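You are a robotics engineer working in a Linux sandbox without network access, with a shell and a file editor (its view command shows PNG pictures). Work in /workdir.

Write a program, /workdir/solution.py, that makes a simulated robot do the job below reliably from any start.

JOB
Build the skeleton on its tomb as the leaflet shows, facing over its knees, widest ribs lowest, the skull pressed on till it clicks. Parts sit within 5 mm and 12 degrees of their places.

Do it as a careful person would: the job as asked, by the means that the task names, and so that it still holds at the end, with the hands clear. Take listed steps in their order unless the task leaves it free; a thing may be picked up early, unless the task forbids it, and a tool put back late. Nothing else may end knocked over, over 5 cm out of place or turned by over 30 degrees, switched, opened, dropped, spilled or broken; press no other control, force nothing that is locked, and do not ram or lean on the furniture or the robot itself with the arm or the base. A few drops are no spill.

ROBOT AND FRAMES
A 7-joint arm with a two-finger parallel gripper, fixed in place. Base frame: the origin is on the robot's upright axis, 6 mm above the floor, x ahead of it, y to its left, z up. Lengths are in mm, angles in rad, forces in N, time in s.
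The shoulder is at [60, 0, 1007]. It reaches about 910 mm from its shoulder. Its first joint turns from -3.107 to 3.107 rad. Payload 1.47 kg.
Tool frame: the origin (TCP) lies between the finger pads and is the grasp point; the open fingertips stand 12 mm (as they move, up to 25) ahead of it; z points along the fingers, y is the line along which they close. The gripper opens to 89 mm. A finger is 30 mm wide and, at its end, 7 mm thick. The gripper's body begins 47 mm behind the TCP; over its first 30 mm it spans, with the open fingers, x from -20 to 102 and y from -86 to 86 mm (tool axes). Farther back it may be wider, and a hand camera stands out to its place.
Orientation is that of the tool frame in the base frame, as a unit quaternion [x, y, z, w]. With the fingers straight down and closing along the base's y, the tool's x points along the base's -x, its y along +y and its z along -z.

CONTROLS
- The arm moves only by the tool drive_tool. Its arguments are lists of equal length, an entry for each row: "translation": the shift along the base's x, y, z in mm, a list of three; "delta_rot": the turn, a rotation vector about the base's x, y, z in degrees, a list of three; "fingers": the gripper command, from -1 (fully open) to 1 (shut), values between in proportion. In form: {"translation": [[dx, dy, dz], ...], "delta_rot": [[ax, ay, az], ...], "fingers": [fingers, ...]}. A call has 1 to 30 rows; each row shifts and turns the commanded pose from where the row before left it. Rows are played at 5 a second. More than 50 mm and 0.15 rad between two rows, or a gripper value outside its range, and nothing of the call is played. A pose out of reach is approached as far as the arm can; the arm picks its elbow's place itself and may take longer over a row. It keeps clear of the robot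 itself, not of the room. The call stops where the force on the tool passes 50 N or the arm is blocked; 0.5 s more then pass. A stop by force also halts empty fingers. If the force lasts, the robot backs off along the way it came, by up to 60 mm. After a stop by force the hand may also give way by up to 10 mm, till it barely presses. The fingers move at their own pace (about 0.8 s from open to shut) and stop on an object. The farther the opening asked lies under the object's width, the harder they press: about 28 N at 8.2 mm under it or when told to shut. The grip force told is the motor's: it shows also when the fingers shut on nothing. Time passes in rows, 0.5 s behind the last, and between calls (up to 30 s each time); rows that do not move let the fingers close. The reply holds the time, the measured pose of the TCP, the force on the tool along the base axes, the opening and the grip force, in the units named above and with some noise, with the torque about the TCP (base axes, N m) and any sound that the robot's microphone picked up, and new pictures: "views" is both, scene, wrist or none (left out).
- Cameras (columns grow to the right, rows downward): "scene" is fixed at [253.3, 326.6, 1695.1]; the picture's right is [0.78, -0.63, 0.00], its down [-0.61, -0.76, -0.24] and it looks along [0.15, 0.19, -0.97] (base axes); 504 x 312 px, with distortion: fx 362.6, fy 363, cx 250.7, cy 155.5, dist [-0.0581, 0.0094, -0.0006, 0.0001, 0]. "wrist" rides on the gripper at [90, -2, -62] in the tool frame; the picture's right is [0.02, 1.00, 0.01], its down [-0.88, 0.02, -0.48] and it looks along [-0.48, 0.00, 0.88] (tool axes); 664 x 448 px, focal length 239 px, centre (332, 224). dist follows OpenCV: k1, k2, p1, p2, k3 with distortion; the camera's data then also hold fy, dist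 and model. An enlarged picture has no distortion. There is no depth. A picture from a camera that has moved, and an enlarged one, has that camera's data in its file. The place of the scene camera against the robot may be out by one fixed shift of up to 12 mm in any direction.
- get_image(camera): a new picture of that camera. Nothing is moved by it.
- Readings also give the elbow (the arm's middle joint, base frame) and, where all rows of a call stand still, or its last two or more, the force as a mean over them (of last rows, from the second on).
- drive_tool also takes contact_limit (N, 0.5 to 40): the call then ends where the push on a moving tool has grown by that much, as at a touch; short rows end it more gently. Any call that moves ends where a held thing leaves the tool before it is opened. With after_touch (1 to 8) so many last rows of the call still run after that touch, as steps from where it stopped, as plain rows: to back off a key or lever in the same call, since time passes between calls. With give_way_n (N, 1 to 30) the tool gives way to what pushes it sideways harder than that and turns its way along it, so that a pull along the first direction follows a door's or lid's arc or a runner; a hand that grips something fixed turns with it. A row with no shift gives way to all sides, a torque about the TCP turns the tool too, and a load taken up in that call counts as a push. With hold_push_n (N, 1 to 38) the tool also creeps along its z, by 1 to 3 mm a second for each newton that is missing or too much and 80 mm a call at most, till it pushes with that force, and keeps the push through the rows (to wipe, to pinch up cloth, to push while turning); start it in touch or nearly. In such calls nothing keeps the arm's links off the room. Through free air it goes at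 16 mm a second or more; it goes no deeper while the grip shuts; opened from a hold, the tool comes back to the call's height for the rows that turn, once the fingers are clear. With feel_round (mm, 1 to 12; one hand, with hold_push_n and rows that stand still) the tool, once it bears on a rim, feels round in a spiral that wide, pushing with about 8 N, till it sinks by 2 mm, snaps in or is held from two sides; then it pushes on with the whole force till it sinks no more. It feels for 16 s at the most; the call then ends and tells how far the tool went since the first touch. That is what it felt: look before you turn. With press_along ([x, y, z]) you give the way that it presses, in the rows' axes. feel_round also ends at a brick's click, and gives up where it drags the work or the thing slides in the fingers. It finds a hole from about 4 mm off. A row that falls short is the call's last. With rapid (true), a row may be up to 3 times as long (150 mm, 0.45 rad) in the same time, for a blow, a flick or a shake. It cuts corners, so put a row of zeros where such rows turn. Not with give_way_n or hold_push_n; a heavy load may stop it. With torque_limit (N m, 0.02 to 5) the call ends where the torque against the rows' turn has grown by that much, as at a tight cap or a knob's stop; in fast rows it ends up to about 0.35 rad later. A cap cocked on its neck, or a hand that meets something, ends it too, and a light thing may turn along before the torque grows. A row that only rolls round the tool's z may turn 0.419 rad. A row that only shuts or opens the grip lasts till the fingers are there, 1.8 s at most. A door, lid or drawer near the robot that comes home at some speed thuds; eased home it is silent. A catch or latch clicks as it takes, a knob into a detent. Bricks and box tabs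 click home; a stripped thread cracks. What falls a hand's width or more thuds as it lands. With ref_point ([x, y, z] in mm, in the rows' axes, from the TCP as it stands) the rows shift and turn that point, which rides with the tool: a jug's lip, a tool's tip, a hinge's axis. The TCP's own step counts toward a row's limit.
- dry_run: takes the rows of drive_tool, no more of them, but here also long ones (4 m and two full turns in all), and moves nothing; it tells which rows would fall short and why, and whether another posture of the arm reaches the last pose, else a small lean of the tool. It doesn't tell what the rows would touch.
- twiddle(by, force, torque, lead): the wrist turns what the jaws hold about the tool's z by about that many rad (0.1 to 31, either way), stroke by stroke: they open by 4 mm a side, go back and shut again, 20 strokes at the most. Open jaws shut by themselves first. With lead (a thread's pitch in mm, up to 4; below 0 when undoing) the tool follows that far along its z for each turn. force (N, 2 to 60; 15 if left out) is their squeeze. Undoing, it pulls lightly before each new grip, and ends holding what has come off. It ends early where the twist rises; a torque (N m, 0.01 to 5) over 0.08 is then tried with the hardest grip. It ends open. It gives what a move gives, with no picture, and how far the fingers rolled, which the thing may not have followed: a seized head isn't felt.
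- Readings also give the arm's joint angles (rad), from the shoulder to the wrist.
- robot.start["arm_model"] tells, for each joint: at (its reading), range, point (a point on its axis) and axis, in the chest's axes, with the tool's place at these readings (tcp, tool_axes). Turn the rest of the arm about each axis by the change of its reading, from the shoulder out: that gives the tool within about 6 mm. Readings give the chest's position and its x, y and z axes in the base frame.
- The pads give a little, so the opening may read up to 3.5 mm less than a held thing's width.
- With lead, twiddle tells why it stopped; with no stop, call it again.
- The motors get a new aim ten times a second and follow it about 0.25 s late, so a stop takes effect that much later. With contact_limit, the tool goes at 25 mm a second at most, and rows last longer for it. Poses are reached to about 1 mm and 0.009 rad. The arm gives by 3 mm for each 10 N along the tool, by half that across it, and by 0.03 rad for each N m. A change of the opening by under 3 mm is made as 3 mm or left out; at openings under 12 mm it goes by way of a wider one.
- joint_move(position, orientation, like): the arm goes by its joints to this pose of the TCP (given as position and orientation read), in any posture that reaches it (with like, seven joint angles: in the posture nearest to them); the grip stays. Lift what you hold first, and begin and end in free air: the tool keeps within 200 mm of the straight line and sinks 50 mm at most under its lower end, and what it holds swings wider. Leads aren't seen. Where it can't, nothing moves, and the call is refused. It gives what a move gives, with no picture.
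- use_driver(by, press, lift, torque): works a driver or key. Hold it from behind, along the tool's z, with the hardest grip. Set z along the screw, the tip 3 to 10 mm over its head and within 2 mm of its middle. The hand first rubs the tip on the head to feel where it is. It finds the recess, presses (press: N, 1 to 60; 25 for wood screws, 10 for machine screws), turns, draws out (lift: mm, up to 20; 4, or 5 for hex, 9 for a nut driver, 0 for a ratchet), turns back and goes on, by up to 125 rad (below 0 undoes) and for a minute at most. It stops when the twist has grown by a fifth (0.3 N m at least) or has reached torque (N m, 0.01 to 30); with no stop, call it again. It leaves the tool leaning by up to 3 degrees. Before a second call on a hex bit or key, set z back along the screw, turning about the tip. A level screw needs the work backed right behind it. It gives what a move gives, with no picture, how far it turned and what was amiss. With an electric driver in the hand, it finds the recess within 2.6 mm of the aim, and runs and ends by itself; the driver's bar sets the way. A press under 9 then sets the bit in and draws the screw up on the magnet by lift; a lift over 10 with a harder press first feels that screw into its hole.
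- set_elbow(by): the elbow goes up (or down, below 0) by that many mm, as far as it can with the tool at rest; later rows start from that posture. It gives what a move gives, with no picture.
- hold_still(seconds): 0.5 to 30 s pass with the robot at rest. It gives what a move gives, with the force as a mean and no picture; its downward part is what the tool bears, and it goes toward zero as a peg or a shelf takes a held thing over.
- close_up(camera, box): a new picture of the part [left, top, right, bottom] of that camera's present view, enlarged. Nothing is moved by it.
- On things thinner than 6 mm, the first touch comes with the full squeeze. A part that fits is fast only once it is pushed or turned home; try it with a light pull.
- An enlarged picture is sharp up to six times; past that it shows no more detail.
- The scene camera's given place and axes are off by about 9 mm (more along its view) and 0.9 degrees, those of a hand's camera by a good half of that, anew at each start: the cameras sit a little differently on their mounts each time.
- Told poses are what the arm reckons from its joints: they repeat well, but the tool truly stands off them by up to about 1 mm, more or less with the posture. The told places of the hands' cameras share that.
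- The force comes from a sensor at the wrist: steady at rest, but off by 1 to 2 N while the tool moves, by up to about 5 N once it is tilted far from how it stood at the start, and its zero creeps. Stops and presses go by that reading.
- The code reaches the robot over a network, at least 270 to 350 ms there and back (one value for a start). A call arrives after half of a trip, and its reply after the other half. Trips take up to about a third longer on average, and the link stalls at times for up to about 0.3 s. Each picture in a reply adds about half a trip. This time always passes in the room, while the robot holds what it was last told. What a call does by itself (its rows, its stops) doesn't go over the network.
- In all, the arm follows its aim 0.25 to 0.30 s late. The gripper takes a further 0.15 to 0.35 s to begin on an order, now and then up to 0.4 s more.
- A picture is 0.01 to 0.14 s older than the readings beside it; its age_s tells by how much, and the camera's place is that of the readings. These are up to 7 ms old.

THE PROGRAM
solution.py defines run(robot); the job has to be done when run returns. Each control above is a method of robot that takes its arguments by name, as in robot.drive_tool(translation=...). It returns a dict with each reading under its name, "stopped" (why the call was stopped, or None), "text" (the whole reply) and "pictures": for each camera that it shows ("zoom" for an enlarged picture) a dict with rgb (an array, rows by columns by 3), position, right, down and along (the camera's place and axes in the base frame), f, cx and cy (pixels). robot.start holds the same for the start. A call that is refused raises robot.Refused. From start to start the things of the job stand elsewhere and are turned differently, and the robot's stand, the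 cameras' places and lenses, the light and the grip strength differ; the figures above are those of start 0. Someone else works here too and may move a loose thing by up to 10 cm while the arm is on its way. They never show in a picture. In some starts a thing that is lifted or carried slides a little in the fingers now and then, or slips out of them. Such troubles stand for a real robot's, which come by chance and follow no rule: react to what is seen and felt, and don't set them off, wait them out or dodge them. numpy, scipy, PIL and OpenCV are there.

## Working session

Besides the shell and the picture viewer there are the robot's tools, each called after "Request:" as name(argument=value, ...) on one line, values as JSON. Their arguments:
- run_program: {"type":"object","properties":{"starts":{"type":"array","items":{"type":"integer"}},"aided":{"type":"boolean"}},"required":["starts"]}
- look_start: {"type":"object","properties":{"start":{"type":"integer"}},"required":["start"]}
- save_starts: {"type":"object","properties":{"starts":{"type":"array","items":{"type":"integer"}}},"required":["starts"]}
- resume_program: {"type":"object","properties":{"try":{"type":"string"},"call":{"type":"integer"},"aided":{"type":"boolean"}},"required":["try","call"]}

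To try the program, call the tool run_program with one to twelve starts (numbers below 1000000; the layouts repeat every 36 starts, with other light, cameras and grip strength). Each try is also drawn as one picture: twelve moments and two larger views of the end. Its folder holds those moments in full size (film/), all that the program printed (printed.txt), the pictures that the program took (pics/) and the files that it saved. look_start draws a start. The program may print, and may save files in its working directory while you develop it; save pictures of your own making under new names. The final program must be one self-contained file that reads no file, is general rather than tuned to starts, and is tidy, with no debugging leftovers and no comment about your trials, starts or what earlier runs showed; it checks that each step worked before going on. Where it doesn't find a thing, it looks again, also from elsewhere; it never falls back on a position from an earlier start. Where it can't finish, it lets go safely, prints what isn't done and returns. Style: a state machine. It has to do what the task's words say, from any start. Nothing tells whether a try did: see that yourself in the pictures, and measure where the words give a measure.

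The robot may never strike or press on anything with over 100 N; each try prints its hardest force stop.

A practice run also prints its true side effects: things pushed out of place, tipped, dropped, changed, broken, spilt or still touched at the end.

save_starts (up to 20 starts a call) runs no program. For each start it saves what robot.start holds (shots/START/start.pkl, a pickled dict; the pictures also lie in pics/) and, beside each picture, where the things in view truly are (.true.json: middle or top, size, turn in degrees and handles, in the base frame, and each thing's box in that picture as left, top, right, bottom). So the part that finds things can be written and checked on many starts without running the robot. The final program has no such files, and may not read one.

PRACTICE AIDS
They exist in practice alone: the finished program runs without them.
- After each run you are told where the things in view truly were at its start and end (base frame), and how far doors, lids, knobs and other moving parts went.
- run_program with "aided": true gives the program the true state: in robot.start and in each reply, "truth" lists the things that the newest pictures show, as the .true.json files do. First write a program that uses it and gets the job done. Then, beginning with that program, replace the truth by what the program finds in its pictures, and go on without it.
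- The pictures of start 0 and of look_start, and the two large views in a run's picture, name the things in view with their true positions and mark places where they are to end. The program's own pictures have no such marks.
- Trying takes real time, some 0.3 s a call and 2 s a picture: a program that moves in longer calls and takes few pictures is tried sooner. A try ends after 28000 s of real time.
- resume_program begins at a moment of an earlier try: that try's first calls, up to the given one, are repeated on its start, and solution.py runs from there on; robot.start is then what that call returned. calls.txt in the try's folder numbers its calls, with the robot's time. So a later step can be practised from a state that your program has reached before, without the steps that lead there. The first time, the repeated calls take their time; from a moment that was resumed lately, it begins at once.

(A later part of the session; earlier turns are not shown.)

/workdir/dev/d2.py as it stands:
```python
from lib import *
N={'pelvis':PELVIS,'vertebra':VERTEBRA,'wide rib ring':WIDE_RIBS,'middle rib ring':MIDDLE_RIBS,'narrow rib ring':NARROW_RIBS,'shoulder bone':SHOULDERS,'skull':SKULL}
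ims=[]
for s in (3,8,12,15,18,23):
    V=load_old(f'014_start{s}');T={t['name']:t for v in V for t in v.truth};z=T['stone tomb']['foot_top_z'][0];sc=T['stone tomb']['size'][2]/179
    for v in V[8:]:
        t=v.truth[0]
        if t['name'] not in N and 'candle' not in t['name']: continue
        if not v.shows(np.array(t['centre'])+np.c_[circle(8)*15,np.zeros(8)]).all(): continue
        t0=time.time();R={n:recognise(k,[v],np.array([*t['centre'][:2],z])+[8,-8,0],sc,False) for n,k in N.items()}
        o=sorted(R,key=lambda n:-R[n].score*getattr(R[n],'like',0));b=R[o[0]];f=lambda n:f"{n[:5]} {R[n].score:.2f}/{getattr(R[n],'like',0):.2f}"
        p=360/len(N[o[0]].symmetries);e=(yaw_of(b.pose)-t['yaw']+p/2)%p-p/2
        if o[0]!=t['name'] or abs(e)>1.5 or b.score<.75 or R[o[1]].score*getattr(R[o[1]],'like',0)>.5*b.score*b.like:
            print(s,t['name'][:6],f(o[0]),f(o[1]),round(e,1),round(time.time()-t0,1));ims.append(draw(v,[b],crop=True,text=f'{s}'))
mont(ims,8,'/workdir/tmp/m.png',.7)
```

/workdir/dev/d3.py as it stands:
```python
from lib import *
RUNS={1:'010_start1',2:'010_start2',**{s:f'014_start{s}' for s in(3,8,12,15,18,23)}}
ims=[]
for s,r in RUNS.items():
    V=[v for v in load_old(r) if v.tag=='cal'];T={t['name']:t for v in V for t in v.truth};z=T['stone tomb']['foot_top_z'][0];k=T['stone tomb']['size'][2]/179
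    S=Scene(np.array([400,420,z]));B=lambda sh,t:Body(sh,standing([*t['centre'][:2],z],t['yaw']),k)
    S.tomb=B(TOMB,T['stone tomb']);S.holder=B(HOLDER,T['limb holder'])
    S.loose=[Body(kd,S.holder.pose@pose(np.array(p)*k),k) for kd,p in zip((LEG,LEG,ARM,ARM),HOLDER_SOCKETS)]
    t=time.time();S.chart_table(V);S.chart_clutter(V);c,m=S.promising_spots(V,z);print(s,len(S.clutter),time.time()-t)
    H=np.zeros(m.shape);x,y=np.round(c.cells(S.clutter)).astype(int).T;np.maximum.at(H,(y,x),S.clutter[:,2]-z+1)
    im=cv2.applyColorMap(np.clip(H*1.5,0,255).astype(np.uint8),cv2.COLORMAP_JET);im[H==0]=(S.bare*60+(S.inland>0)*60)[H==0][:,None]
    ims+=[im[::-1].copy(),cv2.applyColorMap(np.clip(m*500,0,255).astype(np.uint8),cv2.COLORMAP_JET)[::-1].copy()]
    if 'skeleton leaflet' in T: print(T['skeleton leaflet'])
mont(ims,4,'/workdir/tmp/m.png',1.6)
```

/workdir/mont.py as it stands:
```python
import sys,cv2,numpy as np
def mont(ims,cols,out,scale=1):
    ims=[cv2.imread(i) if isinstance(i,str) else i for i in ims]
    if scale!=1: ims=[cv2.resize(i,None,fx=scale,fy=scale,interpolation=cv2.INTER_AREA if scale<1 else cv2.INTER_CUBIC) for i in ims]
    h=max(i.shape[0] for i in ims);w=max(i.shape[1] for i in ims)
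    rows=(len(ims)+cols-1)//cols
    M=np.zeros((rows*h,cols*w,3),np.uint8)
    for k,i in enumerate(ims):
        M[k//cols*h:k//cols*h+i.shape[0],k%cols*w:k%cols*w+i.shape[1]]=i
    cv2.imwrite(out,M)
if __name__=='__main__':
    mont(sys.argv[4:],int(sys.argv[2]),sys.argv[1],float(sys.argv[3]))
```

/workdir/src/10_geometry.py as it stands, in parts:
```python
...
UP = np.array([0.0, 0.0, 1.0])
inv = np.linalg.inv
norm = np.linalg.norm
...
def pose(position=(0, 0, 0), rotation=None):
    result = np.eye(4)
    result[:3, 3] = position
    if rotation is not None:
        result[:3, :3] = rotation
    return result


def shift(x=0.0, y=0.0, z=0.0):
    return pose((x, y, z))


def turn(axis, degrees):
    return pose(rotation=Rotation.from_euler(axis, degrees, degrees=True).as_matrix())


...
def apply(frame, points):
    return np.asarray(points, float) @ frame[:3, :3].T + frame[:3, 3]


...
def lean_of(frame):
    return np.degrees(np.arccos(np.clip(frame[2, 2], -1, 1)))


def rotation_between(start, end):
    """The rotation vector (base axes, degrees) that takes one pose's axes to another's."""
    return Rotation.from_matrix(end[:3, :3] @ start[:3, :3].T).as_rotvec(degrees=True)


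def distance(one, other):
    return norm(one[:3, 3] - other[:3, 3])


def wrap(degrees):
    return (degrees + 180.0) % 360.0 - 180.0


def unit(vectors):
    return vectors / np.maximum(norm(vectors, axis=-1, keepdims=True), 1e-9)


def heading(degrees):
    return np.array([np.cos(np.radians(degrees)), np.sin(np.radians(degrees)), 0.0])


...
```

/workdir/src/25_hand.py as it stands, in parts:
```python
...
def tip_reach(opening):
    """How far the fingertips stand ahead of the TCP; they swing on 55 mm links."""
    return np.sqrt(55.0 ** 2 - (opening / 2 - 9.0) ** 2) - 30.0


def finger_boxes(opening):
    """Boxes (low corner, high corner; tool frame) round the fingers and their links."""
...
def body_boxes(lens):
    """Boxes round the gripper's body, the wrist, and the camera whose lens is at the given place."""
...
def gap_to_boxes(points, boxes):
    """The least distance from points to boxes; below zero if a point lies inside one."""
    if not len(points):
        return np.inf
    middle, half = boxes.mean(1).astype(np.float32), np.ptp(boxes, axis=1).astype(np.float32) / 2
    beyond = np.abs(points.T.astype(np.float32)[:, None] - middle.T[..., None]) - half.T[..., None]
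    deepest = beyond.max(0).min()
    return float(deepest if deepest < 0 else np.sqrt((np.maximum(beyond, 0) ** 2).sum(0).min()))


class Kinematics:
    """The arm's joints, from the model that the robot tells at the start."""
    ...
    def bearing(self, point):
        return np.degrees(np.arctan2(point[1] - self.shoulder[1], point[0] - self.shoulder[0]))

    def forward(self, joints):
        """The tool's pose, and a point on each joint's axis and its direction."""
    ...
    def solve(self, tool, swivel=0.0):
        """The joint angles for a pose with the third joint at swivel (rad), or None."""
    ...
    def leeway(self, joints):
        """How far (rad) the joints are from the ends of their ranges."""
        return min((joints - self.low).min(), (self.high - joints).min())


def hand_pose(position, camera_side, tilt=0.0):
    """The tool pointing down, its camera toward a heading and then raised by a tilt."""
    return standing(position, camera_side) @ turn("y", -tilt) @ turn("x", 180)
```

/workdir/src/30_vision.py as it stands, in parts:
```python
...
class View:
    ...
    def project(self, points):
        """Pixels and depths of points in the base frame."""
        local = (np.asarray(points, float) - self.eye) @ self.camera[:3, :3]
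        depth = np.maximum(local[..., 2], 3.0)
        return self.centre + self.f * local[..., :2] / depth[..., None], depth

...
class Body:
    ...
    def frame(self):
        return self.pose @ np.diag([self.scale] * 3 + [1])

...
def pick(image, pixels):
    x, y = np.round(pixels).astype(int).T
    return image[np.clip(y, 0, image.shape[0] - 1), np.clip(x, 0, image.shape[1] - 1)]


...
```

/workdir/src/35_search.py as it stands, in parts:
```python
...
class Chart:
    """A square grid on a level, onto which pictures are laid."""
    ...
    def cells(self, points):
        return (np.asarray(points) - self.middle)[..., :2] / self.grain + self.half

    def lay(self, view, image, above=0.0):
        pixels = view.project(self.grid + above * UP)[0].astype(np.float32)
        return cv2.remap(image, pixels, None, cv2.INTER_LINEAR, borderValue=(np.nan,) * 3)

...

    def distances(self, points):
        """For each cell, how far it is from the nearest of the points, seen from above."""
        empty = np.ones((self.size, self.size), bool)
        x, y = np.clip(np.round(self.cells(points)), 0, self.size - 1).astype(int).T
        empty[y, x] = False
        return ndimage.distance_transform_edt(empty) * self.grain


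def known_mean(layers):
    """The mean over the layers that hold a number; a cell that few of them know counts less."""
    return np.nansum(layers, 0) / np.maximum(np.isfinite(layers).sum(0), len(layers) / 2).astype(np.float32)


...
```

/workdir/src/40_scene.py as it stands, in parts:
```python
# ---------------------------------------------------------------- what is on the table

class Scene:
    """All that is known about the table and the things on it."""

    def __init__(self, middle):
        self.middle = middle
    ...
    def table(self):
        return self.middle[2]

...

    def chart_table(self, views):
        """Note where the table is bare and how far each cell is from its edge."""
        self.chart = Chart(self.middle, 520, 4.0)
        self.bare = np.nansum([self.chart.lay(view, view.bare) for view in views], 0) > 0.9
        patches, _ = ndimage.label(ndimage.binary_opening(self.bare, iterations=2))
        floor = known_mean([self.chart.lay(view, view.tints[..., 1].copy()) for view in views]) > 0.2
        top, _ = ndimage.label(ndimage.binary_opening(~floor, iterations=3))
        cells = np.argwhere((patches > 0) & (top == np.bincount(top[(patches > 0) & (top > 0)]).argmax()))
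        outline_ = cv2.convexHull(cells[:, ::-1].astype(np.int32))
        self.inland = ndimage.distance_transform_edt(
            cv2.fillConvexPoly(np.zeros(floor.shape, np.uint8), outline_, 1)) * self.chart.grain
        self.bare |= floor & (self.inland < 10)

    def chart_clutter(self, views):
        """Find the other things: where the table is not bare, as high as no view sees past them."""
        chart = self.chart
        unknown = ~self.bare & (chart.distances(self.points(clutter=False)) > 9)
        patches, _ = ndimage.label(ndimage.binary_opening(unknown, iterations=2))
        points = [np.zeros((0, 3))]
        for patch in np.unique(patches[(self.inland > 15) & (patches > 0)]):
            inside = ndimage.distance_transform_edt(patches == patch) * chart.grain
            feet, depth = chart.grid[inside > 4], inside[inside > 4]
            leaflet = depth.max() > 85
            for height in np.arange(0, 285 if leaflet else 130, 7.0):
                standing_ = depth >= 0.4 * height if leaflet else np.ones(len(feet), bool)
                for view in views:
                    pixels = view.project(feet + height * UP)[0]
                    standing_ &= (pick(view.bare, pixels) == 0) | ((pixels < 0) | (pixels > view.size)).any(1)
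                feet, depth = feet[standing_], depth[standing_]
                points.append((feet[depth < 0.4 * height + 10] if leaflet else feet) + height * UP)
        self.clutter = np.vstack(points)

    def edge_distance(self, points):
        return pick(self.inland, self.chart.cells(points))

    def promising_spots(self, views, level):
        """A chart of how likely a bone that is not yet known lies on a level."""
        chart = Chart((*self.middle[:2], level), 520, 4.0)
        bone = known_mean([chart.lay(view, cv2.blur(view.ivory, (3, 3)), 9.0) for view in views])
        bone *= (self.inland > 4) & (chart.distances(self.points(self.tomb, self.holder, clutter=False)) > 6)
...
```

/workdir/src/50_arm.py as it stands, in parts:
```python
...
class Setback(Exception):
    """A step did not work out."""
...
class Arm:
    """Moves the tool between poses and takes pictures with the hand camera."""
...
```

View /workdir/tmp/m.png

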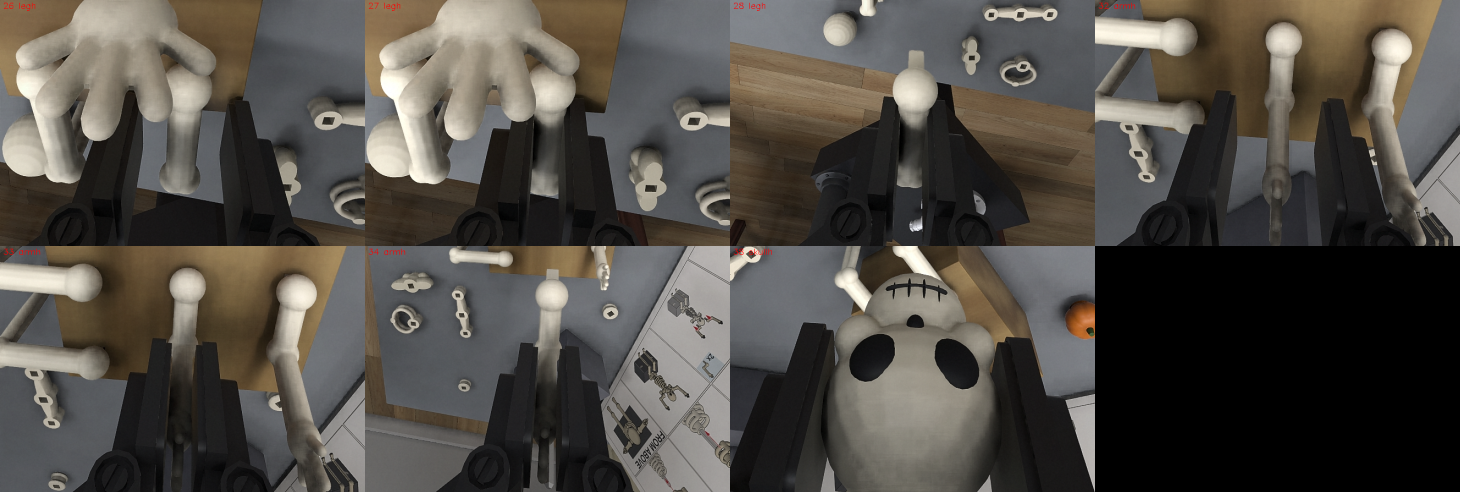

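```bash
cd /workdir && python3 - <<'E'
import pickle,json,numpy as np,glob
np.set_printoptions(precision=1,suppress=True)
for s in list(range(0,24,2))+[36,37,38]:
    try: d=pickle.load(open(f'shots/{s}/start.pkl','rb'))
    except Exception as e: continue
    sc=d['pictures']['scene'];T=json.load(open(f'shots/{s}/pics/000_scene.true.json'))['things']
    z=min(t['foot_top_z'][0] for t in T)
    X=sc['position']+sc['along']*(sc['position'][2]-740)/-sc['along'][2]
    C=np.array([t['centre'] for t in T]).mean(0)
    print(s,np.array(d['position']),z,'up %.0f'%np.degrees(np.arctan2(-sc['down'][1],-sc['down'][0])),'look %.0f'%np.degrees(np.arctan2(X[1],X[0]-60)),X[:2],'parts %.0f'%np.degrees(np.arctan2(C[1],C[0]-60)),C[:2])
E
grep -h -E "opening|stop|sound|heard" runs/009_start5/printed.txt | head -20; grep -h -i -E "stop|sound|heard|thud" runs/*/printed.txt | sort | uniq -c | sort -rn | cut -c1-330 | head -14
```

```text
0 [ 429.5  146.6 1041.9] 734.0 up 51 look 56 [402.9 512.9] parts 61 [362.9 538.5]
2 [ 224.1  353.5 1094.2] 730.0 up 75 look 36 [496.8 318.1] parts 41 [434.3 330.8]
4 [ 261.4  385.7 1082.1] 732.0 up 60 look 47 [489.1 459.5] parts 52 [417.7 466.1]
6 [  63.   491.7 1126.1] 750.0 up 36 look 45 [378.6 324.1] parts 50 [401.2 409.9]
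8 [  72.6  402.6 1027. ] 749.0 up 102 look 59 [314.1 423.7] parts 61 [308.9 453.1]
10 [ 329.9  344.  1015.6] 740.0 up 25 look 53 [399.6 449. ] parts 59 [329.4 457.2]
12 [ 376.6  107.4 1120.8] 750.0 up 32 look 47 [423.8 388.1] parts 53 [371.  413.8]
14 [ 354.2  233.3 1116.8] 738.0 up -14 look 50 [337.1 327.1] parts 56 [340.2 416.2]
16 [   1.   526.6 1041.2] 741.0 up 87 look 57 [420.3 551.8] parts 57 [374.9 477.1]
18 [ 157.7  361.1 1092.5] 741.0 up 66 look 52 [418.3 454.2] parts 58 [329.6 434.9]
20 [  -3.6  417.9 1083.6] 746.0 up 66 look 53 [426.1 487.5] parts 48 [446.  435.8]
22 [ 389.5   36.2 1048.2] 737.0 up 17 look 34 [511.7 304.5] parts 38 [479.6 329.8]
36 [ 193.3  443.7 1102.3] 734.0 up 71 look 56 [420.1 542.3] parts 61 [359.6 545.6]
37 [ 178.6  394.6 1068.7] 735.0 up 89 look 65 [284.5 475.1] parts 63 [315.1 508.4]
38 [ 520.2   -4.8 1020.6] 730.0 up 9 look 32 [530.3 295.6] parts 38 [446.9 299.2]
opening: 30.8
opening: 11.2
opening: 10.8
opening: 10.8
opening: 30.8
opening: 9.7
opening: 9.7
opening: 9.7
opening: 40.5
      1 {'stopped': None, 'time': 3.0, 'position': [420.0, 330.7, 1049.1], 'orientation': [-0.343, 0.939, 0.002, -0.003], 'force': [-0.5, -0.4, -0.3], 'wrist_torque': [0.06, -0.06, -0.01], 'opening': 88.8, 'gripper_force': 0.0, 'joint angles': [2.573, -0.628, -1.433, 1.724, -0.614, 1.529, -2.641], 'elbow': [228.0, -46.0, 1248.0]
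      1 taken dict_keys(['stopped', 'text', 'taken', 'truth', 'pictures'])
      1 stopped in row 9: the force on the tool changed by as much as was asked; the commanded pose now lies on the row's line, as far along as the tool got
      1 STOP stopped in row 9: the force on the tool changed by as much as was asked; the commanded pose now lies on the row's line, as far along as the tool got
      1 STOP stopped in row 1: the force on the tool changed by as much as was asked; the commanded pose now lies on the row's line, as far along as the tool got
      1 1.85 times; it has an f, cx and cy of its own dict_keys(['stopped', 'text', '1.85 times; it has an f, cx and cy of its own', 'truth', 'pictures'])
```

```bash
cd /workdir && python3 - <<'E'
s=open('src/40_scene.py').read()
a=s.index('    def chart_table');b=s.index('    def edge_distance')
s=s[:a]+'''    def chart_table(self, views):
        """Note where the table is bare and how far each cell is from its edge."""
        self.chart = Chart(self.middle, 520, 4.0)
        layers = [self.chart.lay(view, view.bare) for view in views]
        self.bare = np.nansum(layers, 0) > 0.9
        patches, _ = ndimage.label(ndimage.binary_closing(known_mean(layers) > 0.45))
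        top = self.chart.grid[patches == np.bincount(patches[patches > 0]).argmax()]
        self.inland = ndimage.distance_transform_edt(self.chart.hull(top)) * self.chart.grain

    def chart_clutter(self, views):
        """Find the other things: where the table is not bare, as high as no view sees past them.
        The broad ones are leaflets, which lean away from the robot."""
        chart = self.chart
        top = chart.grid[self.inland > 0]
        far = norm(top[:, :2], axis=1)
        back = unit(top[far < far.min() + 30].mean(0) * (1, 1, 0))
        unknown = ~self.bare & chart.hull(np.r_[top, top + 300 * back])
        unknown &= chart.distances(self.points(clutter=False)) > 9
        patches, _ = ndimage.label(ndimage.binary_opening(unknown, iterations=2))
        heights = np.arange(0, LEAFLET_HEIGHT, 8.0)
        solid = np.zeros(patches.shape + heights.shape, bool)
        for label in np.unique(patches[(self.inland > 12) & (patches > 0)]):
            patch = patches == label
            feet = chart.grid[patch]
            leaflet = ndimage.distance_transform_edt(patch).max() * chart.grain > 85
            stands = np.ones(len(feet), bool)
            for level, height in enumerate(heights if leaflet else heights[heights < 130]):
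                if leaflet:
                    stands &= pick(patch, chart.cells(feet - 0.5 * height * back))
                for view in views:
                    pixels = view.project(feet + 0.7 * height * UP)[0]
                    stands &= (pick(view.bare, pixels) == 0) | ((pixels < 0) | (pixels > view.size)).any(1)
                solid[patch, level] = stands
        solid = solid[::2, ::2]
        row, column, level = np.nonzero(solid & ~ndimage.binary_erosion(solid, border_value=1))
        points = chart.grid[2 * row, 2 * column] + heights[level, None] * UP
        self.clutter = points[norm(points[:, :2], axis=1) < 1000]

'''+s[b:]
s=s.replace('''what is on the table

class''','''what is on the table

LEAFLET_HEIGHT = 290.0


class''')
open('src/40_scene.py','w').write(s)
s=open('src/35_search.py').read()
s=s.replace('''    def distances(self, points):''','''    def hull(self, points):
        """The cells inside the convex hull of the points."""
        corners = cv2.convexHull(np.round(self.cells(points)).astype(np.int32))
        return cv2.fillConvexPoly(np.zeros((self.size, self.size), np.uint8), corners, 1) > 0

    def distances(self, points):''')
open('src/35_search.py','w').write(s)
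s=open('dev/d3.py').read()
s=s.replace("ims+=[im[::-1].copy(),cv2.applyColorMap(np.clip(m*500,0,255).astype(np.uint8),cv2.COLORMAP_JET)[::-1].copy()]","ims+=[im[::-1].copy(),np.nan_to_num(np.nanmedian([c.lay(v,v.rgb.astype(np.float32)) for v in V],0)).astype(np.uint8)[::-1,:,::-1].copy()]").replace("    if 'skeleton leaflet' in T: print(T['skeleton leaflet'])\n","")
open('dev/d3.py','w').write(s)
E
cd dev && python3 -W ignore d3.py
```

```text
1 4006 1.0132386684417725
2 5161 0.5166897773742676
3 7021 0.5392370223999023
8 5248 0.5441410541534424
12 5279 0.5123763084411621
15 7449 0.5509443283081055
18 5190 0.5228607654571533
23 3912 0.4819962978363037
```

View /workdir/tmp/m.png

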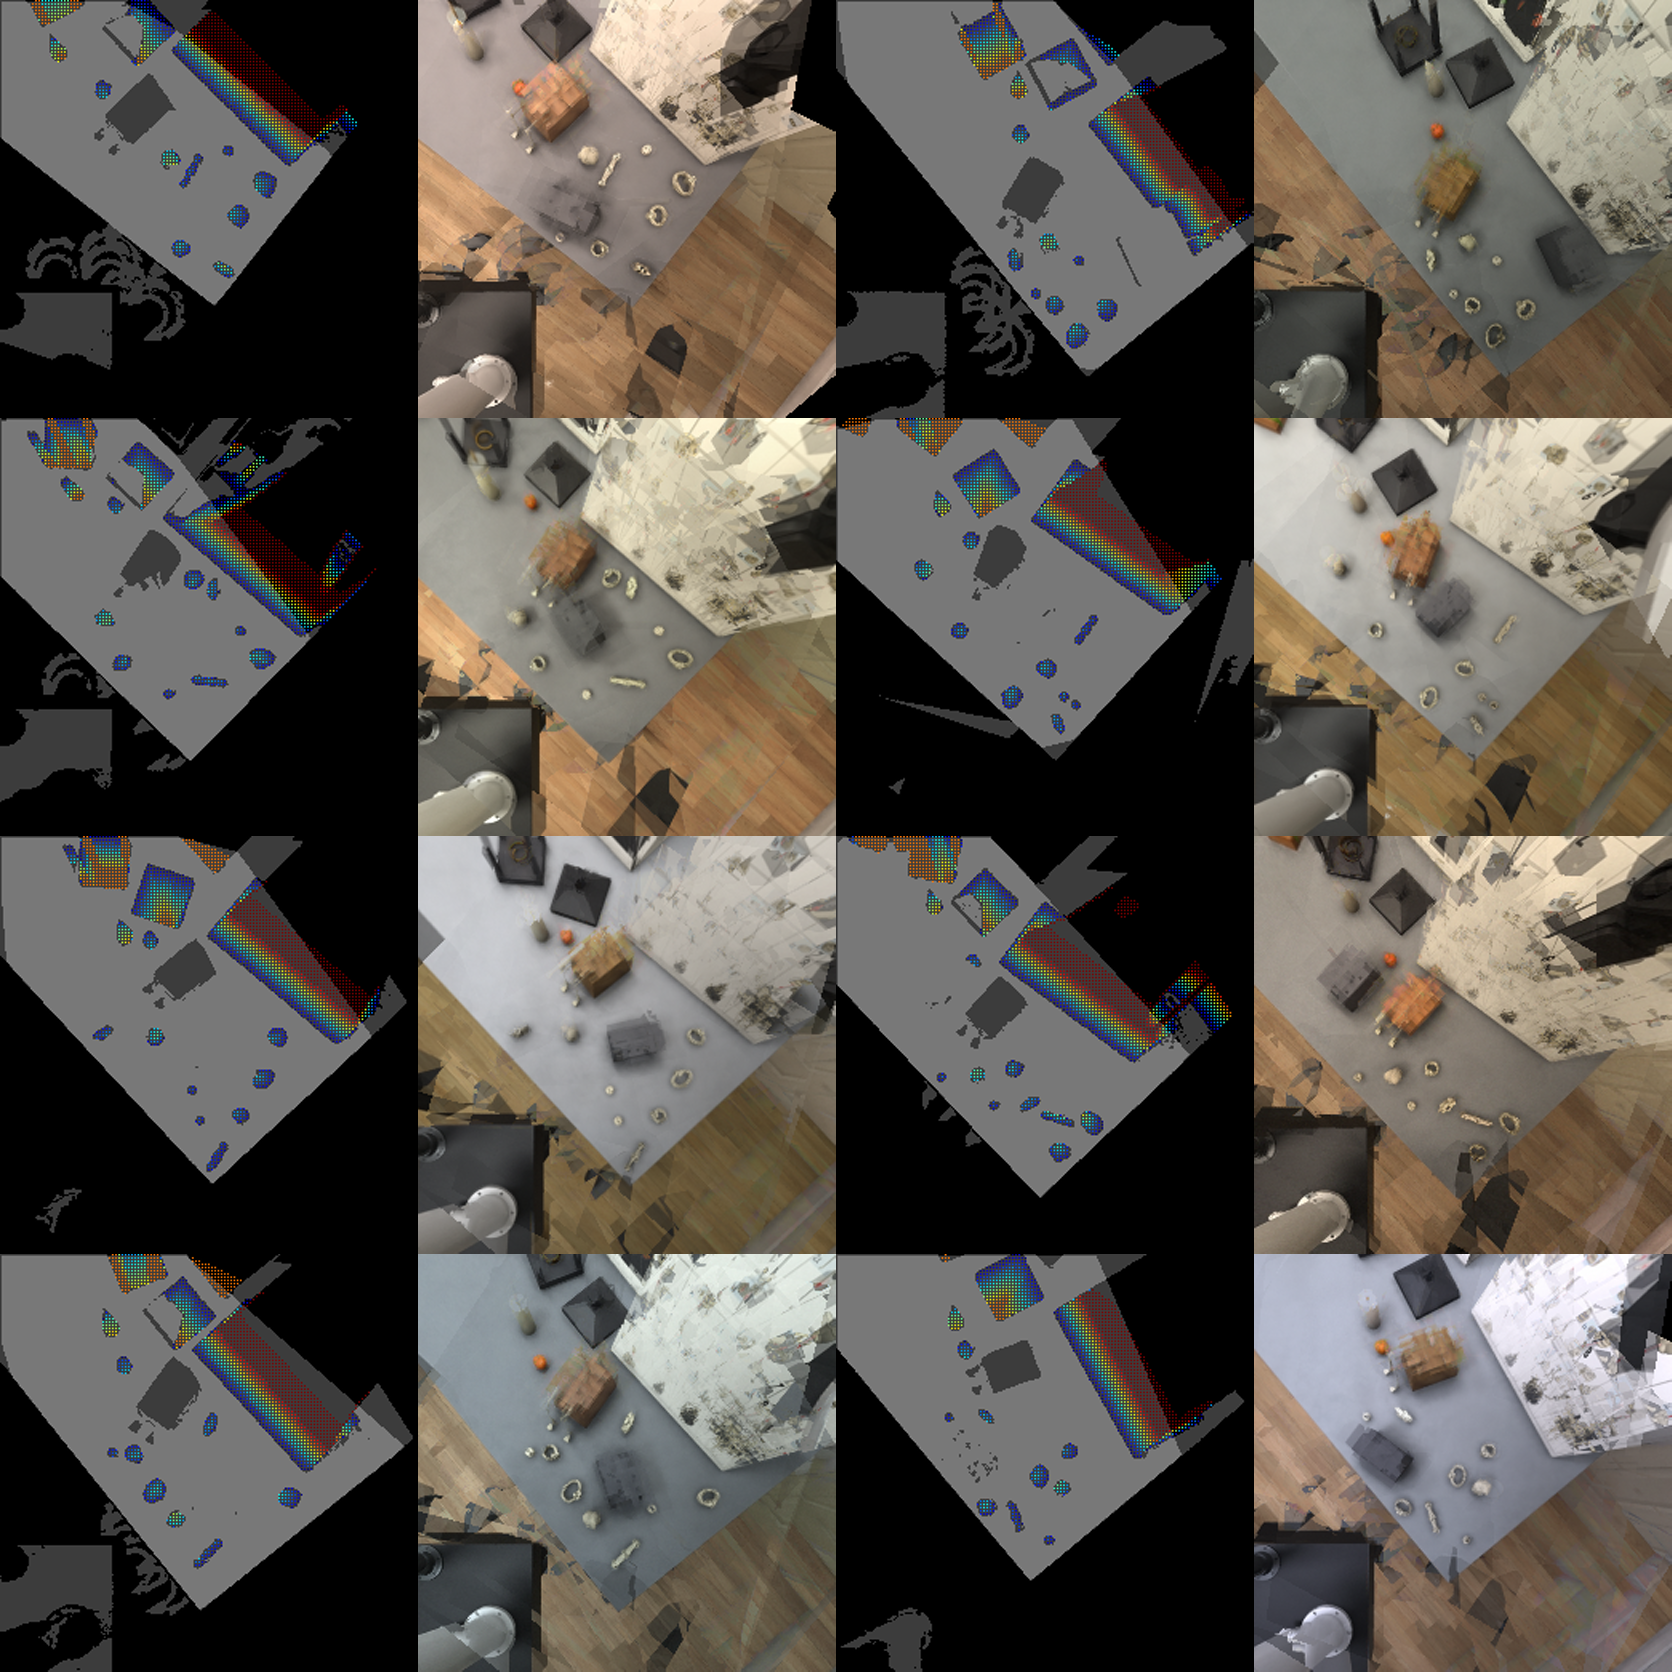

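```bash
cd /workdir && cat > src/45_planner.py <<'E'
# ---------------------------------------------------------------- planning

HOVER = 55.0      # the hand waits this far from a grip
AIM_HEIGHT = 12.0  # a bone is lined up this far over the post or socket
PLAY = 11.0       # the fingers open this much wider than a bone
LOOKOUT = 390.0   # the camera's height over the table when it looks round
DOWN = turn("x", 180)


@dataclass(eq=False)
class Grip:
    """The tool's pose in a bone's frame, the width between the pads and the middle of the
    hold in the tool's frame."""
    tool: np.ndarray
    width: float
    middle: np.ndarray
    cost: float

    @property
    def opening(self):
        return min(self.width + PLAY, Arm.WIDEST)


@dataclass(eq=False)
class Goal:
    """Where a bone is to go, and how far it slides down a post or socket on its way there."""
    pose: np.ndarray
    slide: float = 0.0
    cost: float = 0.0


@dataclass
class Plan:
    bone: Body
    grip: Grip
    goal: Goal
    pick_swivel: float
    place_swivel: float
    aside: float
    cost: float


def raised(tool, height):
    return shift(z=height) @ tool


def drawn_back(tool, length):
    """The tool moved as steeply up as it can be while a bone stays between its open fingers."""
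    return pose(length * unit(UP - tool[2, 1] * tool[:3, 1])) @ tool


def aiming(tool, goal, aside):
    """The tool over its place, and so far aside that the camera sees past the bone."""
    return pose((goal.slide + AIM_HEIGHT) * UP - aside * unit(tool[:3, 0] * (1, 1, 0))) @ tool


def grips(bone):
    """The ways to take a bone from above as it lies."""
    skin = bone.shape.skin() * bone.scale
    for (point, line, cost), side, angle in itertools.product(bone.shape.holds, (1, -1), range(0, 360, 10)):
        across = side * unit(np.array(line, float))
        sideways = unit(np.cross(UP if abs(across[2]) < 0.9 else Y, across))
        held = pose(np.array(point) * bone.scale, np.c_[sideways, across, np.cross(sideways, across)]) @ turn("y", angle)
        if lean_of(bone.pose @ held @ DOWN) > 62 or abs((bone.pose @ held)[2, 1]) > 0.45:
            continue
        x, y, z = apply(inv(held), skin).T
        on_line = np.ptp(y[np.hypot(x, z) < 4.0])
        unseen = 3 * (1 - held[:3, :3] @ unit(np.array([0.76, 0, -0.65])) @ bone.shape.best_seen_from)
        for along, depth in itertools.product((0, -5, 5, -9, 9), (14, 10, 7, 5.5, 4)):
            between = y[(np.abs(x + along) < 15) & (z < depth) & (z > depth - 41)]
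            width = np.ptp(between)
            if width < min(on_line + 2.5, Arm.WIDEST - 4):
                middle = np.array([along, 0, tip_reach(width) - depth])
                yield Grip(held @ shift(y=between.min() + width / 2) @ pose(-middle), width, middle,
                           cost + unseen + 0.03 * abs(along) + 6 / depth)


class Planner:
    """Finds grips, postures and ways that keep clear of the scene, less the given bodies."""

    def __init__(self, arm, scene, *without):
        self.model, self.scene, self.mount = arm.model, scene, arm.mount
        self.body = body_boxes(arm.mount[:3, 3])
        self.known = scene.points(*without, clutter=False)
        self.everything = cKDTree(np.r_[self.known, scene.clutter])

    def gaps(self, points, tool, opening):
        """How far the pads, and how far the rest of the hand, are from the points and the table."""
        local, fingers = apply(inv(tool), points), finger_boxes(opening)
        pads, links, body = (min(gap_to_boxes(local, boxes), lowest_corner(tool, boxes) - self.scene.table)
                             for boxes in (fingers[::5], np.delete(fingers, (0, 5), 0), self.body))
        return pads, min(links, body - 2.5)

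    def tightness(self, tool, opening):
        """What it costs to have the hand at a pose: endless if it touches something known."""
        pads, rest = self.gaps(self.known, tool, opening)
        if min(pads, rest) < 1.1:
            return np.inf
        rough = self.gaps(self.scene.clutter, tool, opening)[1]
        return 0.12 * max(8 - rest, 0) + 0.3 * max(8 - rough, 0)

    def forearm_gap(self, joints):
        points = self.model.forward(joints)[1]
        spine = np.r_[np.linspace(points[3], points[5], 10), np.linspace(points[5], points[6], 3)[:2]]
        return self.everything.query(spine, distance_upper_bound=100)[0].min() - 60

    def posture(self, *tools):
        """The least swivel of the elbow with which the arm passes through the poses, or None."""
        for swivel in (0.0, 0.7, -0.7, 1.1, -1.1, 1.35, -1.35, 1.5, -1.5):
            rolls = []
            for tool in tools:
                joints = self.model.solve(tool, swivel)
                if joints is None or self.model.leeway(joints) < 0.3 or self.forearm_gap(joints) < 10:
                    break
                rolls.append(joints[6])
            if len(rolls) == len(tools) and np.ptp(rolls) < 1.5:
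                return swivel
        return None

    def taking(self, bone, grip):
        """The cost of a pick, and the swivel for it."""
        tool = bone.pose @ grip.tool
        hover = drawn_back(tool, HOVER)
        cost = worst(self.tightness(between(tool, hover, share), grip.opening) for share in (0, 0.25, 0.5, 1))
        if cost == np.inf or self.gaps(bone.skin(), tool, grip.width)[1] < 1:
            return np.inf, None
        if any(min(self.gaps(bone.skin(), between(tool, hover, share), grip.opening)) < 1 for share in (0.2, 0.4, 0.7)):
            return np.inf, None
        swivel = self.posture(tool, hover)
        return (np.inf, None) if swivel is None else (cost + 0.8 * abs(swivel), swivel)

    def placing(self, grip, goal):
        """The cost of putting a bone at a goal, the swivel for it and how far aside to aim from."""
        tool = goal.pose @ grip.tool
        heights = np.r_[np.arange(0, goal.slide + AIM_HEIGHT + 12, 12), HOVER]
        cost = worst(self.tightness(raised(tool, height), grip.opening - 4) for height in heights)
        for aside in (25.0, 0.0) if cost < np.inf else ():
            aim = aiming(tool, goal, aside)
            if self.tightness(aim, grip.width) < np.inf:
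                swivel = self.posture(tool, aim, raised(tool, heights.max()))
                if swivel is not None:
                    return cost + 0.8 * abs(swivel) + (aside == 0), swivel, aside
        return np.inf, None, None

    def plan(self, bone, goals, failed=()):
        """The best way to take a bone to one of the goals, unlike the failed grips if possible, or None."""
        options = []
        for grip in grips(bone):
            tool = bone.pose @ grip.tool
            if lowest_corner(tool, finger_boxes(grip.width)) < self.scene.table + 1.2:
                continue
            cost = grip.cost + 2 * sum(norm(rotation_between(grip.tool, other.tool)) < 15 for other in failed)
            for goal in goals:
                leans = np.array([lean_of(tool @ DOWN), lean_of(goal.pose @ grip.tool @ DOWN)])
                if leans[1] < 62:
                    options.append((cost + goal.cost + (leans ** 2).sum() / 4000, grip, goal))
        best, picks = None, {}
        for cost, grip, goal in sorted(options, key=lambda option: option[0])[:6000]:
            if best and cost > best.cost - 0.2:
                break
            if grip not in picks:
                picks[grip] = self.taking(bone, grip)
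            cost += picks[grip][0]
            if cost < (best.cost if best else np.inf):
                more, swivel, aside = self.placing(grip, goal)
                if cost + more < (best.cost if best else np.inf):
                    best = Plan(bone, grip, goal, picks[grip][1], swivel, aside, cost + more)
        return best

    def clearance(self, tool, opening, load):
        """How far the hand and its load (points in the tool's frame) are from everything."""
        gap = min(self.gaps(self.everything.data, tool, opening))
        if len(load):
            points = apply(tool, load)
            gap = min(gap, self.everything.query(points, distance_upper_bound=30)[0].min(),
                      points[:, 2].min() - self.scene.table)
        return gap

    def climb(self, tool, swivel, level, opening, load):
        """A pose at a level, over the tool or nearer to the robot, with its joints and how clear the way is."""
        for inward in (0, 40, 80, 140, 200):
            top = pose(max(level - tool[2, 3], 0) * UP - inward * heading(self.model.bearing(tool[:3, 3]))) @ tool
            joints = self.model.solve(top, swivel)
            if joints is not None:
                shares = np.linspace(0, 1, int(distance(tool, top) / 15) + 2)[1:]
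                return top, joints, min(self.clearance(between(tool, top, share), opening, load) for share in shares)
        return None

    def route(self, start, joints, end, swivel, opening, load):
        """The lowest clear way from pose to pose: up, across by the joints, and down.
        Gives the poses and the joints of the part across."""
        best, floor = None, min(start[2, 3], end[2, 3])
        lowest = floor if len(load) else max(floor, self.scene.table + 150)
        for level in np.arange(lowest, max(lowest, self.scene.table + 420) + 1, 35):
            up, down = (self.climb(*where, level, opening, load) for where in ((start, joints[2]), (end, swivel)))
            if up and down:
                up[1][6] += 2 * np.pi * np.round((joints[6] - up[1][6]) / (2 * np.pi))
                steps = np.linspace(up[1], down[1], int((np.abs(down[1] - up[1]) * (30, 30, 15, 20, 12, 15, 8)).max()) + 2)
                tools = [up[0]] + [self.model.forward(step)[0] for step in steps[1:-1]] + [down[0]]
                gap = min(up[2] + 17, down[2] + 17, *(self.forearm_gap(step) + 8 for step in steps),
                          *(self.clearance(tool, opening, load) for tool in tools))
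                if best is None or gap > best[0]:
                    best = gap, tools, steps
                if gap > 18:
                    break
        if best is None:
            raise Setback("the arm has no way there")
        return best[1:]

    def hidden(self, point, eye, radius):
        """Whether something stands between the eye and a thing of that radius at a point."""
        sight = point + unit(eye - point) * np.arange(radius + 35, 300, 10.0)[:, None]
        return self.everything.query(sight, distance_upper_bound=radius)[0].min() < radius

    def in_view(self, point, tool):
        x, y, z = apply(inv(tool @ self.mount), point)
        return abs(x) < 0.9 * z and -0.65 * z < y < 0.2 * z

    def lookout(self, point, eyes):
        """A high pose from which the camera sees a point, from another side than the given eyes did."""
        sides = [UP] + [unit(heading(angle) + slope * UP) for slope in (2.2, 1.15) for angle in range(0, 360, 30)]

        def cost(side):
            alike = sum(np.exp(6 * (side @ unit(eye - point) - 1)) for eye in eyes)
            return 2 * alike - side[2] + 1.5 * self.hidden(point, point + side, 25)

        for side in sorted(sides, key=cost):
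            eye = point + side * (self.scene.table + LOOKOUT - point[2]) / side[2]
            for twist, tilt in itertools.product((0, 70, -70, 125, -125), (30, 10, 50)):
                tool = hand_pose((0, 0, 0), self.model.bearing(eye) + twist, tilt)
                tool[:3, 3] = eye - apply(tool, self.mount[:3, 3])
                if self.in_view(point, tool) and self.clearance(tool, Arm.WIDEST, ()) > 20:
                    joints = self.model.solve(tool)
                    if joints is not None and self.model.leeway(joints) > 0.3:
                        return tool
        raise Setback("a place is out of the camera's sight")


E
python3 - <<'E'
s=open('src/10_geometry.py').read()
s=s.replace('''def wrap(''','''def between(start, end, share):
    """The start pose, shifted by a share of the way to the end pose."""
    return pose(share * (end[:3, 3] - start[:3, 3])) @ start


def worst(costs):
    """The highest of the costs; none is worked out after an endless one."""
    highest = 0.0
    for cost in costs:
        highest = max(highest, cost)
        if highest == np.inf:
            break
    return highest


def wrap(''')
open('src/10_geometry.py','w').write(s)
s=open('src/25_hand.py').read()
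s=s.replace('''    """The least distance from points to boxes; below zero if a point lies inside one."""
    if not len(points):
        return np.inf
''','''    """The least distance from points to boxes, up to 25; below zero if a point lies inside one."""
    for axis in (1, 0, 2):
        points = points[(points[:, axis] > boxes[:, 0, axis].min() - 25) & (points[:, axis] < boxes[:, 1, axis].max() + 25)]
    if not len(points):
        return 25.0
''').replace("return float(deepest if deepest < 0 else np.sqrt((np.maximum(beyond, 0) ** 2).sum(0).min()))",
'''return float(deepest if deepest < 0 else min(25.0, np.sqrt((np.maximum(beyond, 0) ** 2).sum(0).min())))


def lowest_corner(tool, boxes):
    return tool[2, 3] + (boxes * tool[2, :3]).min(1).sum(1).min()''')
open('src/25_hand.py','w').write(s)
s=open('dev/d2.py').read()
s=s.replace("sc,False)","sc,False,None)").replace("*getattr(R[n],'like',0)","").replace("/{getattr(R[n],'like',0):.2f}","").replace("*getattr(R[o[1]],'like',0)>.5*b.score*b.like",">.6*b.score")
open('dev/d2.py','w').write(s)
E
cd dev; python3 -W ignore d2.py; python3 - <<'E'
from lib import *
d=pickle.load(open('/workdir/shots/0/start.pkl','rb'));K=Kinematics(d)
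print(K.low,K.high);
for r in (300,400,600,700,720,730):
    T=hand_pose([60+r,0,760],0,0);q=K.solve(T);print(r,q)
q=K.solve(hand_pose([560,0,760],0,0));print(K.forward(q)[1])
E
```

```text
3 wide r wide  0.96 verte 0.64 0.4 1.5
3 batter skull 0.29 pelvi 0.21 -141.9 1.8
8 verteb verte 0.84 pelvi 0.44 -14.1 1.1
8 verteb verte 0.91 middl 0.27 -14.2 1.6
8 batter skull 0.23 narro 0.19 99.2 1.6
12 wide r wide  0.90 verte 0.58 0.3 1.2
12 middle middl 0.93 narro 0.56 0.1 1.3
12 batter skull 0.22 middl 0.20 6.9 1.6
15 wide r wide  0.98 verte 0.63 0.3 1.4
15 wide r wide  0.90 verte 0.57 0.5 1.3
15 narrow narro 0.98 verte 0.63 0.4 1.2
15 batter skull 0.34 middl 0.32 25.5 1.6
18 verteb pelvi 0.00 verte 0.00 5.0 0.3
18 batter skull 0.32 pelvi 0.26 137.2 1.5
23 batter skull 0.29 middl 0.20 176.2 1.5
23 verteb verte 0.72 pelvi 0.40 0.6 0.5
23 wide r wide  0.95 verte 0.59 0.0 1.4
23 middle middl 0.94 narro 0.60 -0.0 1.2
23 narrow narro 0.96 verte 0.59 -0.4 1.2
23 skull skull 0.82 middl 0.26 6.8 1.5
23 batter skull 0.37 pelvi 0.19 150.9 1.3
[-3.05 -2.02 -3.05 -0.05 -3.05 -1.66 -3.05] [3.05 2.06 3.05 3.16 3.05 3.11 3.05]
300 [-0.   -0.06  0.    2.85 -0.    0.35 -0.  ]
400 [-0.    0.2   0.    2.51  0.    0.44 -0.  ]
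600 [ 0.    0.7   0.    1.67  0.    0.77 -0.  ]
700 [ 0.    1.09  0.    0.96  0.    1.09 -0.  ]
720 [ 0.    1.26  0.    0.65  0.    1.23 -0.  ]
730 None
[[  60.      0.09 1007.  ]
 [  60.      0.09 1007.  ]
 [ 183.62    0.03 1272.67]
 [ 231.21   -0.01 1250.55]
 [ 484.05   -0.07 1006.79]
 [ 484.05   -0.07 1006.79]
 [ 559.98   -0.06  909.8 ]]
```

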